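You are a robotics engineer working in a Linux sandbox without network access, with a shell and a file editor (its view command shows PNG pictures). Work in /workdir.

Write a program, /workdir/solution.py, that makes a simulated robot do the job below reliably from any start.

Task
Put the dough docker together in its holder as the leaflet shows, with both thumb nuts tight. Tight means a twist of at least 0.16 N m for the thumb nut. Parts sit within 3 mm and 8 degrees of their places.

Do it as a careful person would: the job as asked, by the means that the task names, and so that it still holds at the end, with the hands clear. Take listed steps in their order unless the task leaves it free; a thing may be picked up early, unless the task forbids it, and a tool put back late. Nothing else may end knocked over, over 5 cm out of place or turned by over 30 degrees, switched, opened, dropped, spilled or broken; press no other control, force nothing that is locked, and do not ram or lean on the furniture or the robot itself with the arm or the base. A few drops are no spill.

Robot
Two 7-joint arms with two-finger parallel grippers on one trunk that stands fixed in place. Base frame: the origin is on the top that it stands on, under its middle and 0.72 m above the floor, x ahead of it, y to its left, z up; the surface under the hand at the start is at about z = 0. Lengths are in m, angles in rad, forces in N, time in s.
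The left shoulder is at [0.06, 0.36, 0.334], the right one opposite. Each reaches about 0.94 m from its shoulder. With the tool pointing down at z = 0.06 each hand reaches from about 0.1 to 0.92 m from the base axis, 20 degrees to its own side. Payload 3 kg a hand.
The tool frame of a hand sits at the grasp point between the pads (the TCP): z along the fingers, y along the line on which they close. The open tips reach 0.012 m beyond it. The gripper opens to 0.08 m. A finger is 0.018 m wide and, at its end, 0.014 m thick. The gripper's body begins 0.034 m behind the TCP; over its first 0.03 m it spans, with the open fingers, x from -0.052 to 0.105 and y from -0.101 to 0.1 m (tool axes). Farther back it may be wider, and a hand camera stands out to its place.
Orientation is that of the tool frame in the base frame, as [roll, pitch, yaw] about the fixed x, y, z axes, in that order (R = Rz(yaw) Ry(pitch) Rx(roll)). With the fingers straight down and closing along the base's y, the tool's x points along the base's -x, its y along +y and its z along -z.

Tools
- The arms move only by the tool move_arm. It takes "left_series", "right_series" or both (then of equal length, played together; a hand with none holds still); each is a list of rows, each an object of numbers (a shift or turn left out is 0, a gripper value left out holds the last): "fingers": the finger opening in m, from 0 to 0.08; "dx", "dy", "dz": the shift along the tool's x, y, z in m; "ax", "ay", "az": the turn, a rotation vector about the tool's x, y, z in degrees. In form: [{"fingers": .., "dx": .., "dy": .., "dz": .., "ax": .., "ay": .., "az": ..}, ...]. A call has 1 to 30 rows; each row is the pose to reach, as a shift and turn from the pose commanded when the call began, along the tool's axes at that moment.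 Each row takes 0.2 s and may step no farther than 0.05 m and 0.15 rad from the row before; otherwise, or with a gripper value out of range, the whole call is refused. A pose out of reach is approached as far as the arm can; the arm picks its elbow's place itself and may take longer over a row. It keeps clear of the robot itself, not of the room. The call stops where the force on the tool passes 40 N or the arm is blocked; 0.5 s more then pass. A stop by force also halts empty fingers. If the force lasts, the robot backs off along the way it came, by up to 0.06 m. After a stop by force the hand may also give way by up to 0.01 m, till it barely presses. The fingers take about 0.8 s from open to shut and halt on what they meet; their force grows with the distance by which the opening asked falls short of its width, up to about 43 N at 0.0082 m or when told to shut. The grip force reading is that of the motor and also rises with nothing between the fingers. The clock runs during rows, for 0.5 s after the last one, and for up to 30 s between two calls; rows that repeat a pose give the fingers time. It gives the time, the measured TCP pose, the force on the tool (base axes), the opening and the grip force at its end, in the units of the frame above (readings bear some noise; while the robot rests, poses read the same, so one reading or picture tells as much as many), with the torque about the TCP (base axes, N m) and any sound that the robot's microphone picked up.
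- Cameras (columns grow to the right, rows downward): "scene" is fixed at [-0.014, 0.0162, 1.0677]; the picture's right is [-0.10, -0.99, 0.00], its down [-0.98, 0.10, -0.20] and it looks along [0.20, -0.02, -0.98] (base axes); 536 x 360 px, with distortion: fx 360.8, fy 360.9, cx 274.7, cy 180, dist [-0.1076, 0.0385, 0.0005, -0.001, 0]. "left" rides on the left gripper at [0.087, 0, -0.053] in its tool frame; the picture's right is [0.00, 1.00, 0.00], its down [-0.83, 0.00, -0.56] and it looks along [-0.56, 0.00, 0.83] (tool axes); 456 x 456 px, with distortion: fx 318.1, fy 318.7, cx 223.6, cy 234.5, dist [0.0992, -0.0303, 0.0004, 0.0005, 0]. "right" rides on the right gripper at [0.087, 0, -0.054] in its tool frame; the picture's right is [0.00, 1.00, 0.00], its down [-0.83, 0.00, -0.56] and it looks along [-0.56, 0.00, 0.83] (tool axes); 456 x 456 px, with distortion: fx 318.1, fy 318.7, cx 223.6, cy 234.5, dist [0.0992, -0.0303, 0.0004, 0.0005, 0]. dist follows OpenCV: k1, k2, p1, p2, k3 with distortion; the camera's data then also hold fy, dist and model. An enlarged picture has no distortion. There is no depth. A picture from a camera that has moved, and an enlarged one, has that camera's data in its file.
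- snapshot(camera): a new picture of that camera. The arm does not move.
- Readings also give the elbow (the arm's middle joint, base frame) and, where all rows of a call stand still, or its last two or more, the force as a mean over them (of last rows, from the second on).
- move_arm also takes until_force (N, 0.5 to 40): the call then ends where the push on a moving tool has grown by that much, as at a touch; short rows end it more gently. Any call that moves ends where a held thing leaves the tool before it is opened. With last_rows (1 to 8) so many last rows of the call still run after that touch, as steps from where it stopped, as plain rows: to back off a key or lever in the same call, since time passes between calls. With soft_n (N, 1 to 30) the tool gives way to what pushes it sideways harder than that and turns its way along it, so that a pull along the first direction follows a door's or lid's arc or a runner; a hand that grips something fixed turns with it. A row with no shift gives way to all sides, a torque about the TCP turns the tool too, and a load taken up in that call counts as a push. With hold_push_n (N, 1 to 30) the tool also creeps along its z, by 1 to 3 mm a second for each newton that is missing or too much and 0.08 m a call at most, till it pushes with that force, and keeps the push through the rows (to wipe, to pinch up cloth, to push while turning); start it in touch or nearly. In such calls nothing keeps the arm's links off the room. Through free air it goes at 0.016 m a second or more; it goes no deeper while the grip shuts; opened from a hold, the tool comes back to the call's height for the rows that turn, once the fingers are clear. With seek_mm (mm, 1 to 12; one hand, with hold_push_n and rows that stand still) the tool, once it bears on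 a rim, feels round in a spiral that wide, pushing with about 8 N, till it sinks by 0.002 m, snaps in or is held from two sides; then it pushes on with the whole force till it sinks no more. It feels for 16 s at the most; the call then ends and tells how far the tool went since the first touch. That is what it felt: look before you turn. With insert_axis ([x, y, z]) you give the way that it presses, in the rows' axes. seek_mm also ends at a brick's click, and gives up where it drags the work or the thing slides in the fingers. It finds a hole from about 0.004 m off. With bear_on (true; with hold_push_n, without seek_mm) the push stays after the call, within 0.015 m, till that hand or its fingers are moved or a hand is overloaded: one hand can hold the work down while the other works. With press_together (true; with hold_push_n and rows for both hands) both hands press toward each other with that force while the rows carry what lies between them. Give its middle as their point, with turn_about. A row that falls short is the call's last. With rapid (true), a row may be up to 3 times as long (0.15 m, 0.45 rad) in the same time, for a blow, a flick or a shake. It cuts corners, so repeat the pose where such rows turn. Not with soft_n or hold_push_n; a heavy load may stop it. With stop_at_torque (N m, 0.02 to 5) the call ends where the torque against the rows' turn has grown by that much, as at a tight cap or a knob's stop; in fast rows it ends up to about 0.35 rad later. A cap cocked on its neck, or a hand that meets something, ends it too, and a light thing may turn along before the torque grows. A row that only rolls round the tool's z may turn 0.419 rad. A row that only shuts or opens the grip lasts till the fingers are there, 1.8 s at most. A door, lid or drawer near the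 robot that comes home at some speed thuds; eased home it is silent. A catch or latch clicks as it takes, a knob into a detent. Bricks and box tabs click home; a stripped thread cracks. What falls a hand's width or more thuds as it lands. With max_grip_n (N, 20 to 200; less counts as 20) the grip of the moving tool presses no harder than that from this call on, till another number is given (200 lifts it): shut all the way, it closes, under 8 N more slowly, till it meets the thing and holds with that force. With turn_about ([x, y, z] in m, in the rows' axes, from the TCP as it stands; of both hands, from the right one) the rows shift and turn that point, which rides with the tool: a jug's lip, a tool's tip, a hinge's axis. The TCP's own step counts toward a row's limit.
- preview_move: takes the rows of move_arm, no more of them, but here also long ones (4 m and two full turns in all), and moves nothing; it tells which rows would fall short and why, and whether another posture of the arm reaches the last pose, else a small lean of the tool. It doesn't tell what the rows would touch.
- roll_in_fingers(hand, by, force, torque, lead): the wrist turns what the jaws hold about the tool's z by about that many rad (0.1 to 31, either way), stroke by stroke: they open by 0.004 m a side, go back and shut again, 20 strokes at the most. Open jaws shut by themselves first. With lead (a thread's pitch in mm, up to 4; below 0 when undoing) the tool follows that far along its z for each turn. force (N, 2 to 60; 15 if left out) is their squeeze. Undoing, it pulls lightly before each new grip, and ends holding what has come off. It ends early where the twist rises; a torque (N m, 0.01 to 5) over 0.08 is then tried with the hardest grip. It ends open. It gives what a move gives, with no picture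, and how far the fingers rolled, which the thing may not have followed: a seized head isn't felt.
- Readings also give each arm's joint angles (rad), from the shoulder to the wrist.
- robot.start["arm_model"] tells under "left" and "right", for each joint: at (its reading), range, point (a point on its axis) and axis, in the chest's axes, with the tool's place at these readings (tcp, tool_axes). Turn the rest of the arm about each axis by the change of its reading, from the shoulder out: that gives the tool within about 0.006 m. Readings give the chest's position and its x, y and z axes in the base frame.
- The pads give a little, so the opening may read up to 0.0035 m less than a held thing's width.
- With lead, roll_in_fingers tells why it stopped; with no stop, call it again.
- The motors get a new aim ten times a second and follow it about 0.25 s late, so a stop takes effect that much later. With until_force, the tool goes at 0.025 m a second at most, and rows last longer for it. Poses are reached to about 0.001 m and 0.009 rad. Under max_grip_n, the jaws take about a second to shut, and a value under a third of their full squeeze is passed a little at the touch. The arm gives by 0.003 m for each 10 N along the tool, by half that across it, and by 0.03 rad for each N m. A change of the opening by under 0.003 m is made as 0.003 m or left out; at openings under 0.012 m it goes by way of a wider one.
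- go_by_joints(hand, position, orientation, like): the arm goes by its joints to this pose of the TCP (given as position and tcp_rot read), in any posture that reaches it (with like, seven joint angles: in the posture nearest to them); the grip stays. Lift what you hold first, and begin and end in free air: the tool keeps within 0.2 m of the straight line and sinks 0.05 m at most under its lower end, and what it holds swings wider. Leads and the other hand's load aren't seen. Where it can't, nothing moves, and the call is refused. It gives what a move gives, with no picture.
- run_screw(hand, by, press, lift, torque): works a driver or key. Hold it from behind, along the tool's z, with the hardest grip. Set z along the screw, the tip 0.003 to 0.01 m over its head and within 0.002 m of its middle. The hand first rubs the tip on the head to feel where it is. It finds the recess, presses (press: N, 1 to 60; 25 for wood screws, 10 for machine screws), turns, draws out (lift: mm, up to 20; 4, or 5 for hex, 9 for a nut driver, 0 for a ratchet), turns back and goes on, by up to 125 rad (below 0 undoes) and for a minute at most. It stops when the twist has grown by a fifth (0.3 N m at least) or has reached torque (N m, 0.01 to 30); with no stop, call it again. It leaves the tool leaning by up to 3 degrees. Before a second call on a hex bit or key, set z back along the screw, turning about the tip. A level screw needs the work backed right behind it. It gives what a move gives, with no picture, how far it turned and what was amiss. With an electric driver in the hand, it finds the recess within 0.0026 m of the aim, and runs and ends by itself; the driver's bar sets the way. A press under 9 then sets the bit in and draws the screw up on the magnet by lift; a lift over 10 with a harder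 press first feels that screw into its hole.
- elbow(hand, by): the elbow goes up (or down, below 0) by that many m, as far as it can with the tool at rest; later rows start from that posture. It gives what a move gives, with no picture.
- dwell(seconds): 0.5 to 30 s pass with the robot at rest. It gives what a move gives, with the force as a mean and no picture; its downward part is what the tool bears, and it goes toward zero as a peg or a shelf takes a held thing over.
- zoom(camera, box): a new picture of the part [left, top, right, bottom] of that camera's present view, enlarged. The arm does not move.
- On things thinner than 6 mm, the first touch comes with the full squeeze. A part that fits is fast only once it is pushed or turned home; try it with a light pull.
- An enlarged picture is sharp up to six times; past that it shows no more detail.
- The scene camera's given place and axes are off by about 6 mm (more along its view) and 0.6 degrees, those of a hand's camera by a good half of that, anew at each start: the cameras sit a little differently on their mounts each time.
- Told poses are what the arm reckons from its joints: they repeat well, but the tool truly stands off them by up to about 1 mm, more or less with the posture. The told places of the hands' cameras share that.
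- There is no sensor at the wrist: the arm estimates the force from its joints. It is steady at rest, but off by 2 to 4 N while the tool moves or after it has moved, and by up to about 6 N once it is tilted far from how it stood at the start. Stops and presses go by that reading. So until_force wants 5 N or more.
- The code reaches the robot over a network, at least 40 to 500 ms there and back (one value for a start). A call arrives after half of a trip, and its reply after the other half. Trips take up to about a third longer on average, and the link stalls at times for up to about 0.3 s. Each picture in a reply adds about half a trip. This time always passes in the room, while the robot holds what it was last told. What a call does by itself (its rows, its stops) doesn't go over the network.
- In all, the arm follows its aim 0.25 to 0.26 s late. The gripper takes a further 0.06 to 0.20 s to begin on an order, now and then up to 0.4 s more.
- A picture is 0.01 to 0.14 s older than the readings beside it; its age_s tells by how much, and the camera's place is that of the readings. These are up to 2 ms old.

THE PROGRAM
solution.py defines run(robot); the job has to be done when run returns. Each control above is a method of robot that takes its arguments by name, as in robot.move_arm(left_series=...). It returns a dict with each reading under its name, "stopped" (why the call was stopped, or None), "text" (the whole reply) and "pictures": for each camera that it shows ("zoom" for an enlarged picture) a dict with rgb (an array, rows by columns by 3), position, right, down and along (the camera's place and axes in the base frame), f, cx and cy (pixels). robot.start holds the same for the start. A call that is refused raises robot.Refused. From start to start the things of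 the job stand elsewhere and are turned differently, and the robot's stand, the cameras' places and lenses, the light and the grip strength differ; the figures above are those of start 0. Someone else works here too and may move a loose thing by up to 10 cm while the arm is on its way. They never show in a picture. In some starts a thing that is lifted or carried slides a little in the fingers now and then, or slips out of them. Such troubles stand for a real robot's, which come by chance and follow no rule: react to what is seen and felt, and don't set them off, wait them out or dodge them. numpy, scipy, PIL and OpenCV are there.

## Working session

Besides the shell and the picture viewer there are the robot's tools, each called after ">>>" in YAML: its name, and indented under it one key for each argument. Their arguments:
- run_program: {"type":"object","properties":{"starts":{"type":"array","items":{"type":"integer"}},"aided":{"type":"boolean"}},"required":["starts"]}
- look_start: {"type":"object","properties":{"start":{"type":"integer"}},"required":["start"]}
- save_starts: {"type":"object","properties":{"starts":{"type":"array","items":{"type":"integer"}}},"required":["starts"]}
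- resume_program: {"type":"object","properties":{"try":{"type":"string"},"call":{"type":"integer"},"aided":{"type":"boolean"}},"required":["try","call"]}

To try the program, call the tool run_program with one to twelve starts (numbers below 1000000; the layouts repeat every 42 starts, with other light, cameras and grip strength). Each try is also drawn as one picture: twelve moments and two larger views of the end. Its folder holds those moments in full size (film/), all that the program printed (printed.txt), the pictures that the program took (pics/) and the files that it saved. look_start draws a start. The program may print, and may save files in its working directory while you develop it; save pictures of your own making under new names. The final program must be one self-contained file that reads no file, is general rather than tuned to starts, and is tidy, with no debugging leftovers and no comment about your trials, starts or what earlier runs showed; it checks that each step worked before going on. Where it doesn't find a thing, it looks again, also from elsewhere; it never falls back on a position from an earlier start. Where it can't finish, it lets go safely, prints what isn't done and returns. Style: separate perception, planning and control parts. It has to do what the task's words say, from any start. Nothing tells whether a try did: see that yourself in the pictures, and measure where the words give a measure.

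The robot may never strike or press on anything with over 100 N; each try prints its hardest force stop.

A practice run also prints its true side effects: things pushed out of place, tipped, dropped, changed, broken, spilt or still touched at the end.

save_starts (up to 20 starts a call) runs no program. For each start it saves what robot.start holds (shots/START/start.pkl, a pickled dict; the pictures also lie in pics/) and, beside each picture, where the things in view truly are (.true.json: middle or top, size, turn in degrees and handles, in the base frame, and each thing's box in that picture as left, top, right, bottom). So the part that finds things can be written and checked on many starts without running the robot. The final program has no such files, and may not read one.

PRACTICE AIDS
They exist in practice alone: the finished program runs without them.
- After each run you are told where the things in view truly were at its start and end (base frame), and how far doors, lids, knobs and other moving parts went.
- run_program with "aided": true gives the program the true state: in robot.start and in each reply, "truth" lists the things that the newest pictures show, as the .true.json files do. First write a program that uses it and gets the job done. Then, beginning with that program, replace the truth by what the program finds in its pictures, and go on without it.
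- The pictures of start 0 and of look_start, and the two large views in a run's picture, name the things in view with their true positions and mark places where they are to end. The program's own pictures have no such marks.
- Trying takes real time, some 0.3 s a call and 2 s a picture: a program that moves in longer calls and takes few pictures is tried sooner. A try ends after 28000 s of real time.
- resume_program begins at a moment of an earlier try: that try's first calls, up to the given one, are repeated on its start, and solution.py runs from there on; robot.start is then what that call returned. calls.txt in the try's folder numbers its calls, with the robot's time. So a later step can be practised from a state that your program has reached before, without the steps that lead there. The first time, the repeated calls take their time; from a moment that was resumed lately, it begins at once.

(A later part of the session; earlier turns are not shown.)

```bash
cd /workdir; sed -n 330,545p src/e_plan.py
```

```text
    else:
        touch = part.pose @ np.outer(4 * line - 5 * MM, UP)
    x, _, z = (tool.inverse() @ touch).T
    return np.mean((np.abs(x) < 0.008) & (z < FINGER_TIP - 1 * MM) & (z > -0.005))


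def stray_grasps(part, models, rooms):
    """Ways to take by its rim a part that lies anyhow, so that the hand can lay it down as flat as may be."""
    def askew(yaw):
        across = turn(yaw * UP)[:, 1] @ part.pose.R
        return np.hypot(across[2], across[0] * (part.kind == "plate"))

    yaws = np.arange(72) * 5 * DEG
    yaws = yaws[[askew(yaw) < min(map(askew, yaws)) + 0.1 for yaw in yaws]]
    heights = {max(0.0015, part.middle[2] - depth) for depth in (0.012, 0.007, 0.0035, 0.002)}
    poses = [tips_at(part.middle, yaw, tilt, height, 0.0, ahead) for yaw in yaws[::1 + len(yaws) // 30]
             for tilt in SOME_TILTS for height in heights for ahead in (-0.004, 0.0, 0.004)]
    poses = [pose for pose in poses if hold_on(part, pose) > (0.8 if part.kind == "wheel" else 0.4)]
    width = WIDTHS[part.kind]
    grasps = [grasp for side in rooms for grasp in rate_reaches(side, models[side], rooms[side], poses, width + SPARE_OPENING, width)]
    for grasp in grasps:
        tilt, left = righting(part.shape, grasp.pose.inverse() @ part.pose)
        grasp.cost += (5 * left + 0.3 * (abs(tilt) + abs(tilt_of(grasp.pose))) + 3 * askew(heading(grasp.pose))
                       + 2 * (1 - hold_on(part, grasp.pose)) + 30 * np.linalg.norm(part.middle - grasp.pose @ (0.003 * UP)))
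    return grasps


def plan_grasps(part, models, rooms, failed, strain):
    """Ways to take a part, leaving out those like any that failed; each costs its side's strain more.

    Where an upright hand is cramped, it tilts, takes the plate near an end, or stands aside with
    its fingers wide open, so that they sweep the part to their middle as they close.
    """
    if part.astray:
        return [grasp for grasp in stray_grasps(part, models, rooms) if not any(map(grasp.is_like, failed))]
    width, height = WIDTHS[part.kind], 0.005 if part.kind == "nut" else 0.0015
    sweep = (WIDEST - width - SPARE_OPENING) / 2
    ends = part.pose @ np.outer((-0.024, 0, 0.024) if part.kind == "plate" else (0,), (1, 0, 0))
    steep, middle = (0, -25, -18, -10, 30, 44), [part.pose.t]
    tiers = ((middle, (0,), 0, 0, 24, 0.0), (middle, (14,), 0, 0, 24, 0.35), (middle, (0, 14), sweep, 0, 24, 0.6),
             (ends, steep, 0, 0, 24, 0.9), (ends, steep, sweep, 0, 24, 1.2), (ends, (-30, 48), sweep + 0.003, 0, 72, 4.0),
             (ends, (-30, -25, -18), sweep, 0.004, 72, 5.0))
    grasps = []
    for points, tilts, aside, ahead, count, extra in tiers:
        poses = [tips_at(point, yaw, tilt * DEG, height, offset, ahead) for point in points
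                 for yaw in grasp_yaws(part, count) for tilt in tilts for offset in {-aside, aside}]
        for side in rooms:
            if not any(grasp.cost < extra + strain[side] for grasp in grasps):
                for grasp in rate_reaches(side, models[side], rooms[side], poses, WIDEST if aside else width + SPARE_OPENING, width):
                    grasp.cost += extra + strain[side] + 0.4 * abs(tilt_of(grasp.pose))
                    if not any(map(grasp.is_like, failed)):
                        grasps.append(grasp)
    return grasps


def openness(part, place, room, models):
    """How well a part could be taken at a place: the room of an upright hand, less for a place close to the robot."""
    shaft = np.vstack([HAND_BODY[::2] - (0, 0, rise) for rise in (0, 0.1, 0.2)])
    free = room.around([tips_at(place, yaw, 0.0, 0.002) for yaw in grasp_yaws(part)], shaft).max()
    shoulder = min(apart(place, model.points[0]) for model in models.values())
    return min(free, 0.03) - 0.5 * max(0.0, 0.16 - place[0]) - 0.5 * max(0.0, 0.2 - shoulder)


def free_shifts(part, room, ahead):
    """The shifts by which a part can slide this way."""
    block, found = block_of(part), []
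    middles = part.pose @ np.outer(np.linspace(-1, 1, 5) * block.half[0], (1, 0, 0)) - 4 * MM * UP
    for shift in np.outer((0.02, 0.04, 0.06, 0.08), ahead):
        if room.distance(middles + shift).min() < block.radius + 0.004 or (part.pose.t + shift)[0] < min(part.pose.t[0], 0.08):
            break
        found.append(shift)
    return found


def pushing_poses(part, yaw, opening):
    """Tool poses that stand behind a part with the closed fingertips, or with one of the open ones."""
    block, ahead = block_of(part), turn(yaw * UP)[:, 0]
    behind = block.radius + block.half[0] * abs(ahead @ part.pose.R[:, 0]) + 0.005
    aside, thick = (opening / 2 + 0.007, 0.007) if opening else (0.0, 0.014)
    poses = [tips_at(part.pose.t - (behind + half) * ahead, yaw + quarter * np.pi / 2, tilt * DEG, 0.002, offset)
             for quarter, half in enumerate((0.01, thick) * 2) for tilt in (0, -14, -25, 20, 40) for offset in {-aside, aside}]
    return [pose for pose in poses if block.distance(pose @ finger_points(opening, opening)).min() > 1 * MM]


def plan_slide(part, models, rooms, failed, least_gain):
    """The best way to drag or push a part to a more open place, as a reach and a shift, or None."""
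    def best_two(reaches):
        return sorted((reach for reach in reaches if not any(map(reach.is_like, failed))), key=lambda reach: reach.cost)[:2]

    def gain(shift):
        return np.diff([openness(part, part.pose.t + share * shift, rooms[SIDES[0]], models) for share in (0, 1)])[0]

    grasps, slides = plan_grasps(part, models, rooms, failed, dict.fromkeys(SIDES, 0.0)), []
    for yaw in part.pose.yaw + np.arange(12) * np.pi / 6:
        shifts = free_shifts(part, rooms[SIDES[0]], turn(yaw * UP)[:, 0])
        gains = [gain(shift) for shift in shifts]
        for side, room in rooms.items() if max(gains, default=-1) > least_gain else ():
            pushes = [push for opening in (0.0, WIDEST)
                      for push in rate_reaches(side, models[side], room, pushing_poses(part, yaw, opening), opening, opening)]
            for reach in best_two(grasp for grasp in grasps if grasp.side == side) + best_two(pushes):
                stops = [reach.pose.shifted(1.08 * shift) for shift in shifts]
                way, cost = rate_reaches(side, models[side], room, stops, reach.opening, reach.width), reach.cost
                for stop, wanted, shift, gained in zip(way, stops, shifts, gains):
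                    if stop.pose is not wanted:
                        break
                    cost = max(cost, stop.cost)
                    if gained > least_gain:
                        slides.append((cost + (not reach.closes) - 150 * gained, reach, shift))
    return min(slides, key=lambda slide: slide[0])[1:] if slides else None


def plan_rake(part, frame, models, rooms, failed=()):
    """The best way to draw a part off the holder with the closed fingertips on top of it, as a reach and a shift, or None."""
    def edge_on(point, yaw, tilt):
        R = pointing_down(yaw, tilt)
        return Pose(point - R @ (-0.009 * np.sign(tilt), 0, FINGER_TIP), R)

    aside = (frame.inverse() @ part.middle)[1]
    out = np.sign(aside) * turn(frame.yaw * UP)[:, 1]
    shift = max(0.02, HOLDER[1] + part.shape.reach * MM - abs(aside)) * out - 3 * MM * UP
    for share in (0.0, 0.4, 0.7):
        point = part.middle + share * part.shape.radius * MM * out + 1 * MM * UP
        poses = [edge_on(point, yaw, tilt).shifted(offset * turn(yaw * UP)[:, 1]) for tilt in SOME_TILTS
                 for yaw in frame.yaw + np.arange(24) * np.pi / 12 for offset in (0.0, -0.007, 0.007)]
        rakes = [rake for side in rooms for rake in rate_reaches(side, models[side], rooms[side], poses, 0.0, 0.0)
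                 if not any(map(rake.is_like, failed))]
        if rakes:
            return min(rakes, key=lambda rake: rake.cost + 100 * apart(rake.pose @ (FINGER_TIP * UP), point)), shift
    return None


def plan_arc(model, pose, angles):
    """Poses from this one out to the front of the robot, and the posture at the last.

    Near the trunk the arm turns about its shoulder alone, lest the hand cut across the trunk.
    """
    shoulder, axis = model.points[0], model.axes[0]
    out = pose.t - shoulder
    inward = np.arctan2(out[1], out[0]) * axis[2]
    turns = np.linspace(0, 1.0 - inward, 5) if inward > 1.3 else [0.0]
    return [pose.turned(angle * axis, shoulder) for angle in turns], angles + turns[-1] * np.eye(7)[0]


def plan_legs(model, angles, like):
    """Poses and postures, high and drawn in, that split a wide swing into legs which the joints can turn evenly."""
    count = int(abs(like[0] - angles[0]) / 1.2) + 1
    postures, legs = np.linspace(angles, like, count + 1), []
    for posture, t, R in list(zip(postures, *model.forward(postures)[:2]))[1:-1]:
        out = (t - model.points[0]) * (1, 1, 0)
        pose = Pose(model.points[0] + 0.44 * out / np.linalg.norm(out), R).at_height(max(t[2], TRAVEL_HEIGHT + 0.03))
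        legs.append((pose, model.solve([pose], posture)[0][0]))
    return legs


def plan_swing(model, room, here, angles, there, like):
    """The ends of a swing and the posture at its far end; ends near the wall are drawn back until there is room."""
    swings = []
    for back in (0.0, 0.04, 0.08, 0.12, 0.17):
        start, stop = (pose.shifted(np.clip(pose.t[0] - 0.38, 0, back) * np.array([-1, 0, 0.25])) for pose in (here, there))
        postures = model.solve([start, stop], np.array([angles, like]))[0] if back else (angles, like)
        swings.append((room.around_swing(model, *postures), start, stop, postures[1]))
        if swings[-1][0] > 0.025:
            break
    return max(swings, key=lambda swing: swing[0])[1:]


def plan_rests(kind, side, model, room, tilt, taker):
    """Open places on the top where a hand with this tilt can put down what it holds for the arm `taker`, the best first."""
    spots = lattice((0.15, 0.47), (-0.36, 0.36), (0.005,), 0.02)
    reach = {"wheel": 0.029, "plate": 0.05}.get(kind, 0.013)
    costs = (2 * shortfall(room.distance(spots) - reach, 0.04) + 3 * shortfall(room.distance(spots + 0.05 * UP), 0.12)
             + 0.3 * np.abs(spots[:, 1]) + 20 * np.maximum(0, 0.35 - np.linalg.norm((spots - taker.points[0])[:, :2], axis=1)))
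    rests = []
    for i in [i for i in np.argsort(costs) if room.distance(spots[i]) > reach + 0.008][:60:2]:
        poses = [tips_at(spots[i], yaw, tilt, 0.003) for yaw in np.arange(6) * np.pi / 3]
        for rest in rate_reaches(side, model, room, poses, WIDTHS[kind] + SPARE_OPENING, 0.0):
            rest.cost += costs[i]
            rests.append(rest)
    return sorted(rests, key=lambda rest: rest.cost)


def plan_nudge(wheel, seat, side, model, room):
    """Tool poses that bring a corner of the closed fingertips between two pins and turn the wheel to its seat."""
    error = wrap(wheel.yaw - seat.yaw, Wheel.PITCH)

    def wedge(gap, corner, radius, off):
        R = pointing_down(gap + np.pi - corner * np.pi / 4, -12 * DEG)
        point = wheel.at_height(seat.t[2] - 4 * MM).t + radius * np.array([np.cos(gap + off), np.sin(gap + off), 0])
        return Pose(point - R @ (-0.009, corner * 0.014, FINGER_TIP - 2.5 * MM), R)

    ways = []
    for gap in seat.yaw + (np.arange(12) + 0.5) * Wheel.PITCH:
        for corner in (-1, 1):
            way = [wedge(gap, corner, *stop) for stop in ((0.037, error), (0.026, error), (0.0235, -0.15 * error), (0.037, 0))]
            reaches = rate_reaches(side, model, room, way[:3], 0.0, 0.0)
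            if len(reaches) == 3:
                ways.append((max(reach.cost for reach in reaches), reaches[0], way))
    return min(ways, key=lambda way: way[0])[1:] if ways else None


def margin_at_studs(model, tool):
    """How much play the joints have left as the hand comes down over a stud; below zero it cannot."""
    return model.solve([tool.at_height(TRAVEL_HEIGHT), tool.at_height(0.135)])[1].min() - 0.03


def deepest_over_studs(tool, frame):
    """The lowest height of the tool at which the hand's body still clears the tips of both studs."""
    body = tool @ HAND_BODY
    tips = frame @ np.array([[0, 0, 0], [STUD_SPAN * MM, 0, 0]])
    over = np.linalg.norm(body[:, None, :2] - tips[:, :2], axis=2).min(axis=1) < 0.014
    return frame.t[2] + 0.006 - np.min(body[over, 2] - tool.t[2], initial=0.034)
```

```bash
cd /workdir; sed -n 1,400p src/g_job.py
```

```text
# ======================================================================================
# The job
# ======================================================================================

ORDER = ("collar", *("wheel", "spacer") * 5, "wheel", "collar", "plate", "nut", "nut")
AXLE_LENGTH = 0.1445
PLATE_DEPTH = 0.010
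LOOSE_NUT_RISE = 0.0116
TWIST_WANTED = 0.22
STATIONS = (("right", 0.42, -0.28, 15), ("right", 0.22, -0.28, 30), ("right", 0.22, -0.04, 30),
            ("left", 0.42, -0.02, 15), ("left", 0.42, 0.22, 15), ("left", 0.22, 0.22, 30))
OUTER_STATIONS = (("right", 0.28, -0.58, 30), ("left", 0.28, 0.56, 30))
STATION_HEIGHT, UNSEEN_BEYOND = 0.45, 0.65
SPANS = {"collar": 0.014, "spacer": 0.013, "wheel": 0.03, "plate": 0.041, "nut": 0.016}
SURE = 0.75


class Bench:
    """The two hands, and what is known of the things on the top."""

    def __init__(self, robot):
        self.frame, self.columns, self.parts = None, cKDTree([-UP]), []
        unseen = Room([Block(Pose([UNSEEN_BEYOND + 1, 0, 0]), (1, 2), 0, 2.0)], self.columns)
        self.hands = {side: Hand(robot, side, unseen) for side in SIDES}
        self.models = {side: hand.model for side, hand in self.hands.items()}
        self.active = None
        self.to_do = list(ORDER)
        self.stack_depth, self.nuts_on = AXLE_LENGTH, []
        self.strain, self.first_views = {}, {}

    def other(self, side):
        return self.hands[SIDES[1 - SIDES.index(side)]]

    def use(self, side):
        """The hand of this side, once the other one is out of its way."""
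        self.other(side).park()
        self.active = side
        return self.hands[side]

    def stud(self, index):
        return self.frame @ Pose([index * STUD_SPAN * MM, 0, 0])

    def blocks(self, parts):
        top = self.frame.t[2] - self.stack_depth + 0.02 * bool(self.nuts_on)
        fixed = robot_blocks(self.models.values()) + wall_blocks(self.frame) + holder_blocks(self.frame, top)
        return fixed + [block_of(part) for part in parts]

    def rooms(self, without=None):
        blocks = self.blocks(part for part in self.parts if part is not without)
        return {side: Room(blocks, self.columns, self.other(side).parked_balls) for side in SIDES}

    def under_shoulder(self, point):
        return any(apart(point, model.points[0]) < 0.095 for model in self.models.values())

    def station_views(self, side, x, y, tilt, count=3):
        hand = self.use(side)
        R = pointing_down(0, tilt * DEG)
        pose = Pose((x, y, STATION_HEIGHT) - R @ hand.camera.t, R)
        if not hand.travel(pose):
            return []
        if hand.width < WIDEST - 5 * MM:
            hand.open()
        views = [hand.look_wide()]
        for shift in ((0.045, 0, 0), (0, 0.045, 0))[:count - 1]:
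            hand.move(pose.shifted(shift))
            views.append(hand.look_wide())
        return views

    def survey(self):
        """Looks the top over, calibrates both cameras on the frame, and maps parts and obstacles."""
        groups = [(station[0], self.station_views(*station)) for station in STATIONS]
        views = [view for _, group in groups for view in group]
        self.first_views = {station: group[0] for station, (_, group) in zip(STATIONS, groups) if group}
        self.take_holder(views)
        self.calibrate_cameras()
        for side, group in groups:
            for view in group:
                view.camera = view.told @ self.hands[side].mount
        for side, model in self.models.items():
            margin = margin_at_studs(model, Pose(self.frame.t, pointing_down(0)))
            self.strain[side] = shortfall(margin, 0.2) if margin > 0 else 2.0
        self.take_in([group for _, group in groups])

    def take_in(self, groups):
        """Adds the parts and the obstacles that the views from some stations show."""
        self.note(parts_in_all([view for group in groups for view in group]))
        raised = np.vstack([np.zeros((0, 3)), *(raised_points(group) for group in groups if group)])
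        known = self.blocks(part for part in self.parts if part.score > 0.8)
        self.columns = cKDTree(np.vstack([self.columns.data, columns_under(raised, known)]))
        for hand in self.hands.values():
            hand.room = Room(wall_blocks(self.frame), self.columns)

    def take_holder(self, views):
        holder = find_holder(views)
        if holder.score < 0.3:
            raise GaveUp("the holder is not in sight")
        self.frame = holder.pose

    def frame_shape(self):
        depth = self.stack_depth / MM
        bare = [min(45.0, depth), 40.0 if depth > Stud.LENGTH - 3 else depth]
        return Frame([0 if index in self.nuts_on else length for index, length in enumerate(bare)])

    def frame_view(self, hand, radius):
        return hand.look_at(self.frame @ (np.array([STUD_SPAN / 2, 0, -12]) * MM), radius)

    def sight_frame(self, hand, wanted):
        """Views of the studs from several sides, with the fit of the frame in each."""
        inward = -1 if hand.side == "left" else 1
        views, frames = [], []
        for distance, yaw, tilt in ((0.17, 0, 10), (0.3, 0, 20), (0.15, 45, 30), (0.13, 90, 0), (0.13, 40, -5), (0.13, -15, 0)):
            middle = self.frame @ np.array([STUD_SPAN * MM / 2, 0, 0])
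            pose = hand.aimed_at(middle, distance, inward * yaw * DEG, tilt * DEG)
            if not views and not hand.travel(pose.at_height(max(pose.t[2], TRAVEL_HEIGHT))):
                continue
            if not hand.move(pose):
                continue
            view = self.frame_view(hand, 0.05 if views else 0.06)
            fit = find_frame(view, self.frame_shape(), self.frame, rough=not views)
            if fit.score > 0.4:
                views.append(view)
                frames.append(fit.pose)
                self.frame = frames[0]
            if len(views) == wanted:
                break
        return views, frames

    def calibrate_camera(self, hand):
        """Finds how a hand's camera sits on its mount. Returns the frame as that hand then sees it, or None."""
        hand.mount = Pose()
        views, frames = self.sight_frame(hand, 6)
        if len(views) < 3:
            return None
        hand.mount, self.frame, miss = calibrate(views, frames)
        hand.tip_height = self.frame.t[2]
        return self.frame if miss < 0.6 * MM else None

    def calibrate_cameras(self):
        for _ in range(3):
            left, right = (self.calibrate_camera(self.use(side)) for side in SIDES)
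            if left and right and np.linalg.norm(left.t - right.t) < 4 * MM:
                return
            self.find_holder_again()
        raise GaveUp("the cameras do not agree on where the frame's studs are")

    def find_holder_again(self):
        self.take_holder([view for station in STATIONS for view in self.station_views(*station, count=2)])

    def refit_frame(self, hand):
        """Measures the frame anew, for it has play in its holder. Returns whether it is in sight."""
        guess = self.frame.at_height(hand.tip_height)
        for radius in (0.004, 0.02):
            fit = locate(self.frame_view(hand, 0.04 + radius), self.frame_shape(), [guess], radius,
                         (0.005, 0.005, 0.0003, 0.015, 0.015, 0.03))
            if fit.score > 0.45:
                self.frame = fit.pose
                return True
        return False

    def recover_frame(self):
        """Finds the frame again, in case its holder was moved."""
        self.find_holder_again()
        if not self.sight_frame(self.hands[self.active], 1)[0]:
            raise GaveUp("the frame's studs are not in sight")

    def note(self, sightings):
        """Takes in parts that were seen; they replace what was thought to be in their places.

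        Returns whether any of them is news.
        """
        news = False
        for seen in sightings:
            same = [part for part in self.parts if overlap(part, seen) or overlap(seen, part)]
            if (within(self.frame.inverse() @ seen.pose.t, HOLDER) or self.under_shoulder(seen.pose.t)
                    or any(part.astray for part in same)):
                continue
            if len(same) == 1 and same[0].kind == seen.kind:
                news |= differs(same[0], seen.pose)
                same[0].pose, same[0].score = seen.pose, max(seen.score, same[0].score)
            elif seen.score > 0.8 or not same:
                self.parts = [part for part in self.parts if part not in same] + [seen]
                news = True
        return news

    def glance(self, hand):
        return self.note([part for part in parts_in(hand.look_wide()) if part.score > SURE])

    def lacks(self, kind):
        """Whether fewer parts of this kind are known than are still to be put on."""
        return sum(part.kind == kind and part.score > SURE for part in self.parts) < self.to_do.count(kind)

    def search(self, kind):
        """Looks from one station after another, the nearest first, until no part of this kind is lacking.

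        A part that fell may lean, stand on edge or lie on the holder. It shows as a change since the survey.
        """
        here, spots = self.hands[self.active].pose.t[:2], []
        stack = self.frame @ np.vstack([circle(Wheel.reach, 0)[0] * MM - depth * UP for depth in (AXLE_LENGTH, self.stack_depth)])
        for station in sorted(STATIONS, key=lambda station: (station[0] != self.active, np.linalg.norm(here - station[1:3]))):
            views = self.station_views(*station) if self.lacks(kind) else []
            self.note(parts_in_all(views))
            if views and station in self.first_views:
                spots += new_spots(self.first_views[station], views[0], kind, stack)
        spots = [spot for spot in spots if not self.under_shoulder(spot)
                 and all(part.score < SURE or gap(part, spot[None])[0] > 3 * MM for part in self.parts)]
        for spot in likeliest_first(spots)[:6] + [self.stud(1).t - 0.014 * UP] * (self.stack_depth > PLATE_DEPTH):
            if self.lacks(kind):
                self.examine(kind, spot)
        for station in OUTER_STATIONS:
            if self.lacks(kind):
                self.take_in([self.station_views(*station)])

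    def examine(self, kind, spot):
        """Looks at a spot from several sides for a part that lies anyhow, and takes it in if it is there."""
        hand = self.use(SIDES[int(spot[1] < self.frame.t[1])])
        room, inward, views = self.rooms()[hand.side], -1 if hand.side == "left" else 1, []
        for yaw, tilt in ((0, 34), (0, 12), (80, 12), (-50, 12), (130, 20), (45, 44), (-90, 30), (90, 34), (170, 14)):
            pose = hand.aimed_at(spot, 0.41 - 0.6 * spot[2], inward * yaw * DEG, tilt * DEG)
            if len(views) < 4 and can_hover(hand.model, room, pose) and hand.travel(pose):
                views.append(hand.look_at(spot, SPANS[kind] + 0.035))
        found = stray_in(views, kind, spot) if len(views) > 1 else None
        if found and found.score > (0.5 if kind == "nut" else 0.58) and apart(found.middle, self.frame.t) > 0.01:
            self.parts = [part for part in self.parts if apart(part.middle, found.middle) > (0.01 if part.score > SURE else 0.03)]
            self.parts.append(replace(found, score=1.0))


class Fetcher:
    """Finds a part on the top and brings it up in one hand."""

    def __init__(self, bench):
        self.bench = bench
        self.failed, self.searched = [], set()

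    def choose(self, kind):
        """The part to take next: a sure one near the axle, where the room shrinks as the stack grows."""
        bench = self.bench
        if bench.lacks(kind) and (kind not in self.searched or not any(part.kind == kind for part in bench.parts)):
            bench.search(kind)
            self.searched.add(kind)
        parts = [part for part in bench.parts if part.kind == kind]
        if not parts:
            raise GaveUp(f"no {kind} is in sight")
        return min(parts, key=lambda part: (part.score < SURE, part.snags - 3.5 * part.astray, apart(part.middle, bench.frame.t)))

    def best_way(self, part):
        """A reach at which to take a part, or one with a shift by which to move it out first; None if there is neither.

        A wheel's pins give a poor hold to a hand that leans far.
        """
        bench, rooms, flat_wheel = self.bench, self.bench.rooms(part), part.kind == "wheel" and not part.astray
        grasps = sorted(plan_grasps(part, bench.models, rooms, self.failed, bench.strain),
                        key=lambda grasp: (flat_wheel and not is_upright(grasp.pose), grasp.cost + 0.1 * (grasp.side != bench.active)))
        grasp, way = grasps[0] if grasps else None, None
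        if part.astray and (grasp is None or part.snags > 1) and within(bench.frame.inverse() @ part.middle, HOLDER, 0.025):
            way = plan_rake(part, bench.frame, bench.models, rooms, self.failed)
        elif part.score > SURE and (grasp is None or (flat_wheel and not is_upright(grasp.pose))):
            way = plan_slide(part, bench.models, rooms, self.failed, -1 * MM if part.slides < 3 else 1 * MM)
        elif part.score > SURE and flat_wheel and grasp.cost - bench.strain[grasp.side] > 2:
            way = plan_slide(part, bench.models, rooms, self.failed, 5 * MM)
            way = way if way and way[0].cost < grasp.cost - bench.strain[grasp.side] - 1 else None
        return way or (grasp, None)

    def fetch(self, kind):
        """Returns the hand that holds a part of this kind, and the part's pose in the tool's frame."""
        bench = self.bench
        for _ in range(24):
            part = self.choose(kind)
            planned, (reach, shift) = part.pose, self.best_way(part)
            if reach is None:
                self.pass_over(part)
            elif self.hover(reach) and not bench.glance(bench.hands[reach.side]):
                hand = bench.hands[reach.side]
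                if shift is not None:
                    self.slide(part, planned, reach, shift)
                elif self.close_on(part, planned, reach):
                    bench.parts.remove(part)
                    hand.load, held = kind, hand.pose.inverse() @ part.pose
                    held = held.shifted((0, -middle_of(part.shape, held)[1], 0))
                    if not part.astray:
                        return hand, held
                    self.put_down(hand, held)
                hand.rise(TRAVEL_HEIGHT)
                hand.open()
                bench.glance(hand)
        raise GaveUp(f"no {kind} could be picked up")

    def pass_over(self, part):
        """Lets others of its kind go before a part that cannot be reached; in the end, failed ways get a new chance."""
        part.snags += 1
        if part.score < SURE or part.snags > 5:
            self.forget(part)
        elif part.snags > 3:
            self.failed.clear()

    def forget(self, part):
        self.bench.parts.remove(part)
        self.searched.discard(part.kind)

    def hover(self, reach):
        """Goes above a reach with open fingers. Returns whether the arm came there."""
        hand = self.bench.use(reach.side)
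        hand.rise(TRAVEL_HEIGHT, WIDEST)
        if hand.width < WIDEST - 5 * MM:
            hand.open()
        there = hand.travel(backed_off(reach.pose, TRAVEL_HEIGHT), reach.angles)
        if not there:
            self.failed.append(reach)
        return there

    def measure(self, hand, part):
        """Measures a part from close by, and which way up it lies. Returns whether it is there."""
        view, shape = hand.look_at(part.middle, SPANS[part.kind] + 0.008), part.shape
        guesses = [part.pose.turned(yaw * DEG * UP) for yaw in ((-5, 0, 5) if shape.period else (0,))]
        guesses += [] if shape.reversible else [turned_over(shape, part.pose)]
        give = 0.1 if part.astray else 0.01
        fit = locate(view, shape, guesses, 0.008, (0.01, 0.01, 0.001, give, give, 0.1))
        moved = middle_of(shape, fit.pose) - part.middle
        least = 0.45 if part.astray else 0.35 if np.linalg.norm(moved) < 3 * MM else 0.55
        there = fit.score > least * shape.usual_score and abs(moved[2]) < (5 if part.astray else 3) * MM
        if there:
            part.pose = fit.pose
        return there

    def close_on(self, part, planned, grasp):
        """Grips a part with a grasp made for it at the pose `planned`. Returns whether it is between the fingers."""
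        hand = self.bench.hands[grasp.side]
        if not hand.sink(backed_off(follow(grasp.pose, part, planned), grasp.pose.t[2] + 0.03), grasp.opening):
            self.failed.append(grasp)
            return False
        if not self.measure(hand, part):
            self.forget(part)
            if any(np.linalg.norm(grasp.pose.t - other.pose.t) < 0.02 for other in self.failed):
                self.bench.examine(part.kind, part.middle)
            self.failed.append(grasp)
            return False
        if part.pose.R[:, 2] @ planned.R[:, 2] < 0.9:
            return False
        pose = follow(grasp.pose, part, planned)
        hand.feel(backed_off(pose, pose.t[2] + 0.022), pose)
        if hand.is_at(pose, 2.5 * MM):
            hand.grip()
            if hand.holds(part.kind) or (part.kind == "wheel" and not is_upright(pose) and hand.width > 0.03):
                return True
            hand.open(grasp.opening)
        part.snags += 1
        if part.snags > 1 or not (hand.stopped or hand.is_at(pose, 0.005)):
            self.failed.append(grasp)
        return False

    def slide(self, part, planned, reach, shift):
        """Drags, pushes or rakes a part to where there is room to take it."""
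        hand, pose = self.bench.hands[reach.side], follow(reach.pose, part, planned)
        rakes = shift[2] < -1 * MM
        if reach.closes:
            ready = self.close_on(part, planned, reach)
        else:
            hand.open(reach.opening)
            ready = hand.sink(backed_off(pose, block_of(part).top + 0.02)) and (hand.feel(pose, force=6) or rakes)
            self.failed.append(reach)
        if ready:
            start = hand.pose
            way = shift * (1 if reach.closes else 1 + 0.005 / np.linalg.norm(shift))
            if not hand.feel(start.shifted(way * (0.1, 0.1, 1)), start.shifted(way), force=25 if rakes else 12):
                self.failed.append(reach)
            part.pose = part.pose.shifted((hand.pose.t - start.t) * (1, 1, 0))
            part.slides += 1
            if reach.closes:
                hand.open(reach.opening)
            elif not rakes:
                hand.move(hand.pose.shifted(-0.004 * shift / np.linalg.norm(shift)))
            if part.astray:
                self.forget(part)

    def put_down(self, hand, held):
        """Lays what a hand holds on an open place, from where it can be taken afresh."""
        bench, kind, shape = self.bench, hand.load, SHAPES[hand.load]
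        tilt, lean = righting(shape, held)
        taker, tried = bench.models[min(SIDES, key=lambda side: (bench.strain[side], side != hand.side))], []
        for rest in plan_rests(kind, hand.side, hand.model, bench.rooms()[hand.side], tilt, taker):
            if len(tried) == 6 or any(np.linalg.norm(rest.pose.t - other.pose.t) < 0.05 for other in tried):
                continue
            tried.append(rest)
            if hand.travel(backed_off(rest.pose, TRAVEL_HEIGHT), rest.angles) and hand.sink(backed_off(rest.pose, 0.04)):
                hand.feel(rest.pose, force=6)
                lying = hand.pose @ held
                flat = upright([*middle_of(shape, lying)[:2], shape.height * MM], lying.yaw)
                bench.parts.append(Part(kind, flat if lean < 45 * DEG else lying, SURE + 0.01))
                hand.open(rest.opening)
                hand.rise(TRAVEL_HEIGHT)
                return
        raise GaveUp(f"there is no room to put down the {kind}")


class Assembler:
    """Puts the parts in their places, one after another, and checks each."""

    def __init__(self, bench):
        self.bench, self.fetcher = bench, Fetcher(bench)
```

```bash
cd /workdir; sed -n 400,650p src/g_job.py
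```

```text
        self.bench, self.fetcher = bench, Fetcher(bench)
        self.held = None
        self.trim = {side: np.zeros(3) for side in SIDES}

    def seat(self, kind, stud, phase):
        """The pose in which a part is to end."""
        bench = self.bench
        frame = upright(bench.stud(stud).t, bench.frame.yaw + phase)
        depth = Stud.LENGTH * MM if kind == "plate" else bench.stack_depth
        if kind == "plate":
            frame = Pose((bench.stud(0).t + bench.stud(1).t) / 2, frame.R)
        return frame.shifted((SHAPES[kind].height * MM - depth) * UP)

    def tool_for(self, kind, goal):
        """The tool pose that puts the held part at the goal, with the fingers across the frame."""
        period = SHAPES[kind].period or 1e-3
        tool = goal @ self.held.inverse()
        off = wrap(self.bench.frame.yaw - heading(tool))
        return tool.turned(period * np.round(off / period) * UP, goal.t)

    def suits(self, hand, tool):
        """Whether the part lies in the fingers so that the hand can lower it at this pose."""
        return is_upright(tool) and abs(self.held.t[0]) < 0.014 and margin_at_studs(hand.model, tool) > 0

    def lookout(self, tool):
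        """A pose with these axes from which the camera sees both studs below a held part."""
        ahead = turn(heading(tool) * UP) @ np.array([0.04 + 0.08 * tilt_of(tool), 0, 0])
        return Pose(self.bench.frame.t + ahead, tool.R).at_height(TRAVEL_HEIGHT)

    def measure_held(self, hand):
        """Measures how the part lies in the fingers now."""
        shape, guess = SHAPES[hand.load], hand.pose @ self.held
        for reach in (0.008, 0.014):
            view = hand.look_at(guess.t, SPANS[hand.load] + reach)
            fit = locate(view, shape, [guess], reach, (0.004, 0.004, 0.002, 0.1, 0.1, 0.1))
            if fit.score > 0.45 * shape.usual_score:
                self.held = hand.pose.inverse() @ fit.pose
                return

    def sight_studs(self, hand):
        """Measures the frame from the lookout, or from beside it. Returns whether it is in sight."""
        lookout = hand.pose
        return self.bench.refit_frame(hand) or any(hand.move(lookout.shifted(shift)) and self.bench.refit_frame(hand)
                                                   for shift in ((0.02, 0.02, 0), (0.02, -0.02, 0.02)))

    def line_up(self, hand, seat):
        """Brings the held part just over the tip. Returns whether the hand could do so."""
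        kind = hand.load
        for gap in (0.015, 0.005):
            self.measure_held(hand)
            above = self.tool_for(kind, seat.at_height(self.bench.frame.t[2] + SHAPES[kind].height * MM + gap))
            if not (self.suits(hand, above) and hand.move(above, step=Hand.GENTLE_STEP)):
                return False
        return True

    def lower(self, hand, seat):
        """Lowers the held part as far as the hand can go with it. Returns whether it went that far.

        Where the part catches at the start of its close fit, the hand tries again a little aside.
        """
        kind, frame = hand.load, self.bench.frame
        seated = self.tool_for(kind, seat).shifted(self.trim[hand.side])
        end = seated.at_height(max(seated.t[2] + 1.5 * MM, deepest_over_studs(seated, frame)))
        gate = seated.t[2] + frame.t[2] + SHAPES[kind].height * MM - seat.t[2]
        gate -= 0.0 if kind in ("plate", "nut") else Stud.LENGTH * MM
        enough = gate - 2.8 * MM if kind == "nut" else end.t[2] + 2.5 * MM
        if not hand.feel(end.at_height(gate + 2.5 * MM)):
            return False
        for aside in (np.zeros(3), *(1 * MM * turn(step * 144 * DEG * UP)[:, 0] for step in range(5))):
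            hand.home_in(end.shifted(aside).at_height(gate + 2.5 * MM))
            hand.feel(end.shifted(aside))
            if hand.pose.t[2] < enough:
                self.trim[hand.side] += 0.5 * aside
                return True
            hand.move(hand.pose.at_height(gate + 2.5 * MM))
        return False

    def thread(self, hand, stud, phase):
        """Carries the held part to its stud, lowers it and lets go. Returns whether it came to that."""
        bench, kind = self.bench, hand.load
        for _ in range(3):
            tool = self.tool_for(kind, self.seat(kind, stud, phase))
            if not (self.suits(hand, tool) and hand.travel(self.lookout(tool))):
                break
            if not self.sight_studs(hand):
                self.fetcher.put_down(hand, self.held)
                bench.recover_frame()
                return False
            seat = self.seat(kind, stud, phase)
            if self.line_up(hand, seat) and self.lower(hand, seat):
                hand.open(WIDTHS[kind] + SPARE_OPENING)
                return True
            print(f"the {kind} does not go on; trying again")
            hand.move(hand.pose.at_height(max(hand.pose.t[2], bench.frame.t[2] + 0.03)), step=0.005)
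        bench.strain[hand.side] += 1.0 if is_upright(tool) else 0.0
        self.fetcher.put_down(hand, self.held)
        return False

    def measure_placed(self, hand, kind, guess, play):
        """The fit of a part on its stud, which may be up to `play` above or below the guess."""
        view = hand.look_at(guess.t, SPANS[kind] + 0.006 + play)
        shape = SHAPES[kind]
        guesses = [guess.shifted(rise * UP).turned(yaw * UP) for rise in np.arange(-play, play + 1e-4, 1.5 * MM)
                   for yaw in (shape.yaws - 12 * DEG if kind == "wheel" else (0,))]
        best = sorted(guesses, key=lambda pose: -fit_score(view, shape, pose, 3.0))[:3]
        return max((locate(view, shape, [pose], 0.002, (0.001, 0.001, 0.002, 0.03, 0.03, 0.1), tries=1) for pose in best),
                   key=lambda fit: fit.score)

    def inspect(self, hand, kind, seat):
        """The pose of a part that is seen to be down on its seat, or None if no view shows it there."""
        hand.rise(self.bench.frame.t[2] + 0.05, WIDEST)
        for yaw in (None, 25, -25):
            if yaw is not None:
                pose = hand.aimed_at(seat.t, 0.22, self.bench.frame.yaw + yaw * DEG, 0.0)
                if not hand.travel(pose.at_height(TRAVEL_HEIGHT)):
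                    continue
            fit = self.measure_placed(hand, kind, seat, 3 * MM)
            if fit.score > 0.45 * SHAPES[kind].usual_score and abs(fit.pose.t[2] - seat.t[2]) < 3.5 * MM:
                return fit.pose
        return None

    def put_on(self, kind, stud, phase=0.0):
        """Sets a part of this kind on a stud. Returns the hand that did it and where the part is seen."""
        bench = self.bench
        for _ in range(10):
            try:
                hand, self.held = self.fetcher.fetch(kind)
                if not self.thread(hand, stud, phase):
                    continue
            except Slipped as slip:
                print(slip)
                hand = bench.hands[bench.active]
                hand.open()
            if apart(hand.pose.t, bench.stud(stud).t) < 0.06:
                seat = self.seat(kind, stud, phase)
                placed = self.inspect(hand, kind, seat.at_height(bench.frame.t[2] + LOOSE_NUT_RISE) if kind == "nut" else seat)
                if placed:
                    return hand, placed
            self.fetcher.searched.discard(kind)
            hand.rise(TRAVEL_HEIGHT)
            bench.glance(hand)
        raise GaveUp(f"the {kind} could not be put in its place")

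    def stagger(self, hand, seat):
        """Turns a wheel on the axle until its pins point as the leaflet shows. Returns whether they are seen to."""
        bench = self.bench
        for allowed in np.array([3, 3, 3, 5, 5, 6]) * DEG:
            wheel = self.inspect(hand, "wheel", seat)
            if wheel is None or abs(wrap(wheel.yaw - seat.yaw, Wheel.PITCH)) < allowed:
                return wheel is not None
            nudge = plan_nudge(wheel, seat, hand.side, hand.model, bench.rooms()[hand.side])
            if nudge is None or not hand.travel(backed_off(nudge[0].pose, TRAVEL_HEIGHT), nudge[0].angles):
                hand = bench.use(bench.other(hand.side).side)
                hand.travel(self.lookout(Pose(R=pointing_down(bench.frame.yaw))))
                continue
            way = nudge[1]
            hand.grip()
            if hand.sink(backed_off(way[0], way[0].t[2] + 0.012)) and hand.feel(way[0]):
                hand.feel(*way[1:3], force=6)
                hand.move(way[3], step=0.005)
            hand.rise(bench.frame.t[2] + 0.05)
            hand.open()
        return False

    def regrip_nut(self, hand, nut, back, force):
        """Winds the open hand back, centres it on the nut and grips. Returns the nut's pose."""
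        if back:
            hand.roll(back)
        for _ in range(3):
            fit = self.measure_placed(hand, "nut", nut, 1.5 * MM)
            if fit.score > 0.4:
                hand.move(Pose(fit.pose.t + 1 * MM * UP, pointing_down(heading(hand.pose))))
                hand.grip(force)
                return upright(fit.pose.t)
            hand.roll(0.4)
        raise GaveUp("the nut is not in sight on its stud")

    def tighten(self, hand, nut, seat):
        """Turns a nut down in a grip that slips before the thread can suffer. Returns the twist that it bears.

        Slipping fingers shake the wheels round, so the last turns go step by step and end when the twist rises.
        The twist reading is rough, so it has to pass the mark twice, with no long free run in between.
        """
        opening, passed = WIDTHS["nut"] + 0.01, []
        hand.move(Pose(nut.t + 1 * MM * UP, pointing_down(heading(hand.pose))), opening=opening, step=0.005)
        for _ in range(30):
            back, forth = hand.room_to_roll()
            nut = self.regrip_nut(hand, nut, back if forth < 1.5 else 0.0, Hand.NUT_GRIP)
            if nut.t[2] > seat.t[2] + 2.8 * MM:
                hand.roll(hand.room_to_roll()[1], lead=THREAD_LEAD, press=0.5 * MM)
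                hand.open(opening)
                continue
            if hand.roll_until_twist(TWIST_WANTED) > 2.5:
                passed.clear()
            twist = hand.let_go_twist(opening)
            passed += [twist] * (twist > TWIST_WANTED)
            if len(passed) == 2:
                return min(passed)
        raise GaveUp("a nut does not come tight")

    def assemble(self):
        bench, wheel_seat = self.bench, None
        while bench.to_do:
            kind = bench.to_do[0]
            if kind == "nut":
                stud = 1 - len(bench.nuts_on)
                hand, nut = self.put_on(kind, stud)
                bench.nuts_on.append(stud)
                print(f"nut tight with {self.tighten(hand, nut, self.seat(kind, stud, 0.0)):.2f} N m")
            else:
                phase = Wheel.PITCH / 2 * (kind == "wheel" and bench.to_do.count(kind) % 2)
                hand, _ = self.put_on(kind, 0, phase)
                if kind == "wheel":
                    wheel_seat = self.seat(kind, 0, phase)
                if wheel_seat and kind != "plate" and not self.stagger(hand, wheel_seat) and kind != "wheel":
                    print(f"Not done: the pins of wheel {6 - bench.to_do.count('wheel')} are not seen to point as they should.")
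                bench.stack_depth = PLATE_DEPTH if kind == "plate" else bench.stack_depth - SHAPES[kind].height * MM
            bench.to_do.pop(0)

    def clear_hands(self):
        """Puts down what a hand still holds, and draws both hands away."""
        for hand in self.bench.hands.values():
            try:
                if hand.load:
                    self.fetcher.put_down(hand, self.held)
            except (GaveUp, Slipped) as trouble:
                print(trouble)
                hand.load = None
                hand.feel(hand.pose.at_height(0.02), force=6)
            if hand.width < WIDEST - 5 * MM:
                hand.open(min(hand.width + SPARE_OPENING, WIDEST))
            hand.rise(TRAVEL_HEIGHT)


def run(robot):
    bench = Bench(robot)
    assembler = Assembler(bench)
    try:
        bench.survey()
        assembler.assemble()
    except Exception as trouble:
        print(f"Not done, because {trouble}. Still to do: {', '.join(bench.to_do)}.")
    try:
        assembler.clear_hands()
    except robot.Refused as trouble:
        print(f"Not done: the hands could not be drawn away, because {trouble}.")
```

```bash
cd /workdir; for r in 032_start4 032_start8; do echo == $r; grep -n "<< best_way\|>> put_on\|>> put_down\|>> slide\|>> search\|REFUSED\|news\|STRAY" runs/$r/dev.log | tail -32 | cut -c1-220; done; cat t15.py; cat t6.py
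```

```text
== 032_start4
516: 629.4 >> put_on ['spacer', 0, 0.0]
518: 629.4 << best_way spacer [123.3, -264.9, 10.0] y-0.1 l0.0 -> None None
520: 629.4 << best_way spacer [123.3, -264.9, 10.0] y-0.1 l0.0 -> None None
522: 629.4 << best_way spacer [123.3, -264.9, 10.0] y-0.1 l0.0 -> None None
524: 629.4 << best_way spacer [123.3, -264.9, 10.0] y-0.1 l0.0 -> None None
526: 629.4 << best_way spacer [123.3, -264.9, 10.0] y-0.1 l0.0 -> None None
527: 629.4 >> search ['spacer']
532: 665.6 news [('spacer', 1.01, '[121.9, -263.8, 10.0] y0.0 l0.0')] gone []
535: 665.6 << best_way spacer [121.9, -263.8, 10.0] y0.0 l0.0 -> left [91.3, -200.6, 17.0] h30.0 t40.0 o80 w80 cost 0.77 [ 0.0100014 -0.0173197  0.       ]
543: 713.9 >> slide []
553: 728.3 << best_way spacer [135.0, -280.8, 10.0] y0.0 l0.0 -> None None
555: 728.3 << best_way spacer [135.0, -280.8, 10.0] y0.0 l0.0 -> None None
557: 728.3 << best_way spacer [135.0, -280.8, 10.0] y0.0 l0.0 -> None None
559: 728.3 << best_way spacer [135.0, -280.8, 10.0] y0.0 l0.0 -> None None
561: 728.3 << best_way spacer [135.0, -280.8, 10.0] y0.0 l0.0 -> None None
563: 728.3 << best_way spacer [135.0, -280.8, 10.0] y0.0 l0.0 -> None None
564: 728.3 >> search ['spacer']
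581: 798.0 news [('spacer', 1.06, '[133.6, -279.9, 10.0] y0.0 l0.0')] gone []
584: 798.0 << best_way spacer [133.6, -279.9, 10.0] y0.0 l0.0 -> None None
586: 798.0 << best_way spacer [133.6, -279.9, 10.0] y0.0 l0.0 -> None None
588: 798.0 << best_way spacer [133.6, -279.9, 10.0] y0.0 l0.0 -> None None
590: 798.0 << best_way spacer [133.6, -279.9, 10.0] y0.0 l0.0 -> None None
592: 798.0 << best_way spacer [133.6, -279.9, 10.0] y0.0 l0.0 -> None None
594: 798.0 << best_way spacer [133.6, -279.9, 10.0] y0.0 l0.0 -> None None
595: 798.0 >> search ['spacer']
599: 832.5 news [('spacer', 1.06, '[133.5, -279.8, 10.0] y0.1 l0.0')] gone []
602: 832.5 << best_way spacer [133.5, -279.8, 10.0] y0.1 l0.0 -> None None
604: 832.5 << best_way spacer [133.5, -279.8, 10.0] y0.1 l0.0 -> None None
606: 832.5 << best_way spacer [133.5, -279.8, 10.0] y0.1 l0.0 -> None None
608: 832.5 << best_way spacer [133.5, -279.8, 10.0] y0.1 l0.0 -> None None
610: 832.5 << best_way spacer [133.5, -279.8, 10.0] y0.1 l0.0 -> None None
612: 832.5 << best_way spacer [133.5, -279.8, 10.0] y0.1 l0.0 -> None None
== 032_start8
570: 625.5 << best_way wheel [442.5, -98.8, 9.0] y21.8 l0.0 -> None None
572: 625.5 << best_way wheel [442.5, -98.8, 9.0] y21.8 l0.0 -> None None
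574: 625.5 << best_way wheel [442.5, -98.8, 9.0] y21.8 l0.0 -> None None
576: 625.5 << best_way wheel [442.5, -98.8, 9.0] y21.8 l0.0 -> None None
578: 625.5 << best_way wheel [442.5, -98.8, 9.0] y21.8 l0.0 -> None None
579: 625.5 >> search ['wheel']
584: 644.6 news [('wheel', 0.93, '[442.1, -97.7, 9.0] y21.7 l0.0')] gone []
587: 644.6 << best_way wheel [442.1, -97.7, 9.0] y21.7 l0.0 -> None None
589: 644.6 << best_way wheel [442.1, -97.7, 9.0] y21.7 l0.0 -> None None
591: 644.6 << best_way wheel [442.1, -97.7, 9.0] y21.7 l0.0 -> None None
593: 644.6 << best_way wheel [442.1, -97.7, 9.0] y21.7 l0.0 -> None None
595: 644.6 << best_way wheel [442.1, -97.7, 9.0] y21.7 l0.0 -> None None
597: 644.6 << best_way wheel [442.1, -97.7, 9.0] y21.7 l0.0 -> None None
598: 644.6 >> search ['wheel']
602: 668.8 news [('wheel', 0.94, '[442.3, -97.8, 9.0] y21.6 l0.0')] gone []
605: 668.8 << best_way wheel [442.3, -97.8, 9.0] y21.6 l0.0 -> None None
607: 668.8 << best_way wheel [442.3, -97.8, 9.0] y21.6 l0.0 -> None None
609: 668.8 << best_way wheel [442.3, -97.8, 9.0] y21.6 l0.0 -> None None
611: 668.8 << best_way wheel [442.3, -97.8, 9.0] y21.6 l0.0 -> None None
613: 668.8 << best_way wheel [442.3, -97.8, 9.0] y21.6 l0.0 -> None None
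615: 668.8 << best_way wheel [442.3, -97.8, 9.0] y21.6 l0.0 -> None None
616: 668.8 >> search ['wheel']
620: 689.7 news [('wheel', 0.95, '[442.4, -97.8, 9.0] y21.6 l0.0')] gone []
623: 689.7 << best_way wheel [442.4, -97.8, 9.0] y21.6 l0.0 -> None None
625: 689.7 << best_way wheel [442.4, -97.8, 9.0] y21.6 l0.0 -> None None
627: 689.7 << best_way wheel [442.4, -97.8, 9.0] y21.6 l0.0 -> None None
629: 689.7 << best_way wheel [442.4, -97.8, 9.0] y21.6 l0.0 -> None None
631: 689.7 << best_way wheel [442.4, -97.8, 9.0] y21.6 l0.0 -> None None
633: 689.7 << best_way wheel [442.4, -97.8, 9.0] y21.6 l0.0 -> None None
634: 689.7 >> search ['wheel']
638: 710.4 news [('wheel', 0.93, '[442.2, -98.0, 9.0] y21.7 l0.0')] gone []
641: 710.4 << best_way wheel [442.2, -98.0, 9.0] y21.7 l0.0 -> None None
from t6 import *
import time
b=rebuild('030_start16',16)
for side, model in b.models.items():
    margin = margin_at_studs(model, Pose(b.frame.t, pointing_down(0))); b.strain[side] = shortfall(margin, 0.2) if margin > 0 else 2.0
print(b.strain); b.active='left'; F=Fetcher(b)
def rs(g): return g and (g.side,np.round(g.pose.t*1e3).tolist(),round(heading(g.pose)/DEG),round(tilt_of(g.pose)/DEG),round(float(g.cost),1))
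for p in b.parts:
    t=time.time(); r=F.best_way(p); print(p.kind,p.pose.t.round(3),rs(r[0]),r[1],'%.1f'%(time.time()-t))
r=plan_rests('wheel','right',b.models['right'],b.rooms()['right'],0,b.models['left']); print([rs(x) for x in r[:3]])
b=rebuild('030_start20',20); m=b.models['right']
pose=backed_off(Pose(np.array((-5.9,-206.5,16.4))*MM,pointing_down(150*DEG,44*DEG)),0.28); like=m.solve([pose])[0][0]
arc,q=plan_arc(m,pose,like); print(like.round(2),q.round(2),arc[-1].t,m.forward(q[None])[0], b.rooms()['right'].around(arc,HAND_BODY))
for side, model in b.models.items():
    margin = margin_at_studs(model, Pose(b.frame.t, pointing_down(0))); b.strain[side] = shortfall(margin, 0.2) if margin > 0 else 2.0
print(b.strain); b.active='left'; F=Fetcher(b)
for p in b.parts:
    t=time.time(); r=F.best_way(p); print(p.kind,p.pose.t.round(3),rs(r[0]),r[1],'%.1f'%(time.time()-t))
from dev import *
import re
def rebuild(run,start):
    log=open('runs/%s/dev.log'%run).read()
    b=Bench(FakeRobot(start))
    for side,t,r,f,y in re.findall(r'calibrate_camera (\w+) \[(.*?)\] \[(.*?)\] frame \[(.*?)\] y(\S+)',log):
        b.hands[side].mount=Pose(np.array(t.split(),float)*MM,turn(np.array(r.split(),float)*DEG))
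        b.frame=upright(np.array(f.split(','),float)*MM,float(y)*DEG)
    if os.path.exists('runs/%s/bench.pkl'%run):
        d=pickle.load(open('runs/%s/bench.pkl'%run,'rb')); b.columns=cKDTree(d['columns']); b.parts=[Part(k,Pose(t,R),s) for k,t,R,s in d['parts']]; return b
    ns=sorted(int(f[-8:-4]) for f in glob.glob('runs/%s/v/*.pkl'%run))[:18]
    views=[loadv(run,n) for n in ns]
    for i,v in enumerate(views): v.camera=v.told@b.hands[STATIONS[i//3][0]].mount
    raised=np.vstack([raised_points(views[i:i+3]) for i in range(0,18,3)])
    known = robot_blocks(b.models.values()) + holder_blocks(b.frame, 0.0)
    b.note(parts_in_all(views))
    b.columns = cKDTree(columns_under(raised, known + [block_of(part) for part in b.parts if part.score > 0.8]))
    pickle.dump(dict(frame=(b.frame.t, b.frame.R), columns=b.columns.data, parts=[(p.kind, p.pose.t, p.pose.R, p.score) for p in b.parts]), open('runs/%s/bench.pkl'%run, "wb"))
    return b
def topmap(b,extra=None):
    im=np.full((900,1400,3),255,np.uint8)
    P=lambda p:(int(700-p[1]*1000),int(800-p[0]*1000))
    C=b.columns.data; C=C[C[:,2]>0]
    for c in C[np.argsort(C[:,2])]:
        col=cv2.applyColorMap(np.uint8([[min(255,c[2]*900)]]),cv2.COLORMAP_JET)[0,0].tolist(); cv2.circle(im,P(c),3,col,-1)
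    for p in b.parts: cv2.circle(im,P(p.pose.t),int(block_of(p).radius*1000),(0,0,0),1); cv2.putText(im,p.kind[:2],P(p.pose.t),0,.4,(0,0,0))
    for q in ((-0.044,-.039),(-0.044,.039),(.206,.039),(.206,-.039),(0,0),(.052,0)): cv2.circle(im,P(b.frame@np.array([*q,0])),3,(0,0,0),-1)
    return im
if __name__=='__main__':
    b=rebuild('015_start17',17)
    cv2.imwrite('view/m.png',topmap(b))
    part=min(b.parts,key=lambda p:np.linalg.norm(p.pose.t[:2]-(0.478,-0.038)))
    room=b.rooms(part)['right']
    for tilt in (0,14,30,-10,-25):
        poses=[grasp_pose(part,y,tilt*DEG) for y in grasp_yaws(part)]
        print(tilt,[np.round(room.around([backed_off(p,p.t[2]+r) for p in poses],HAND_BODY)*1e3).astype(int).tolist() for r in (0,0.15)])
```

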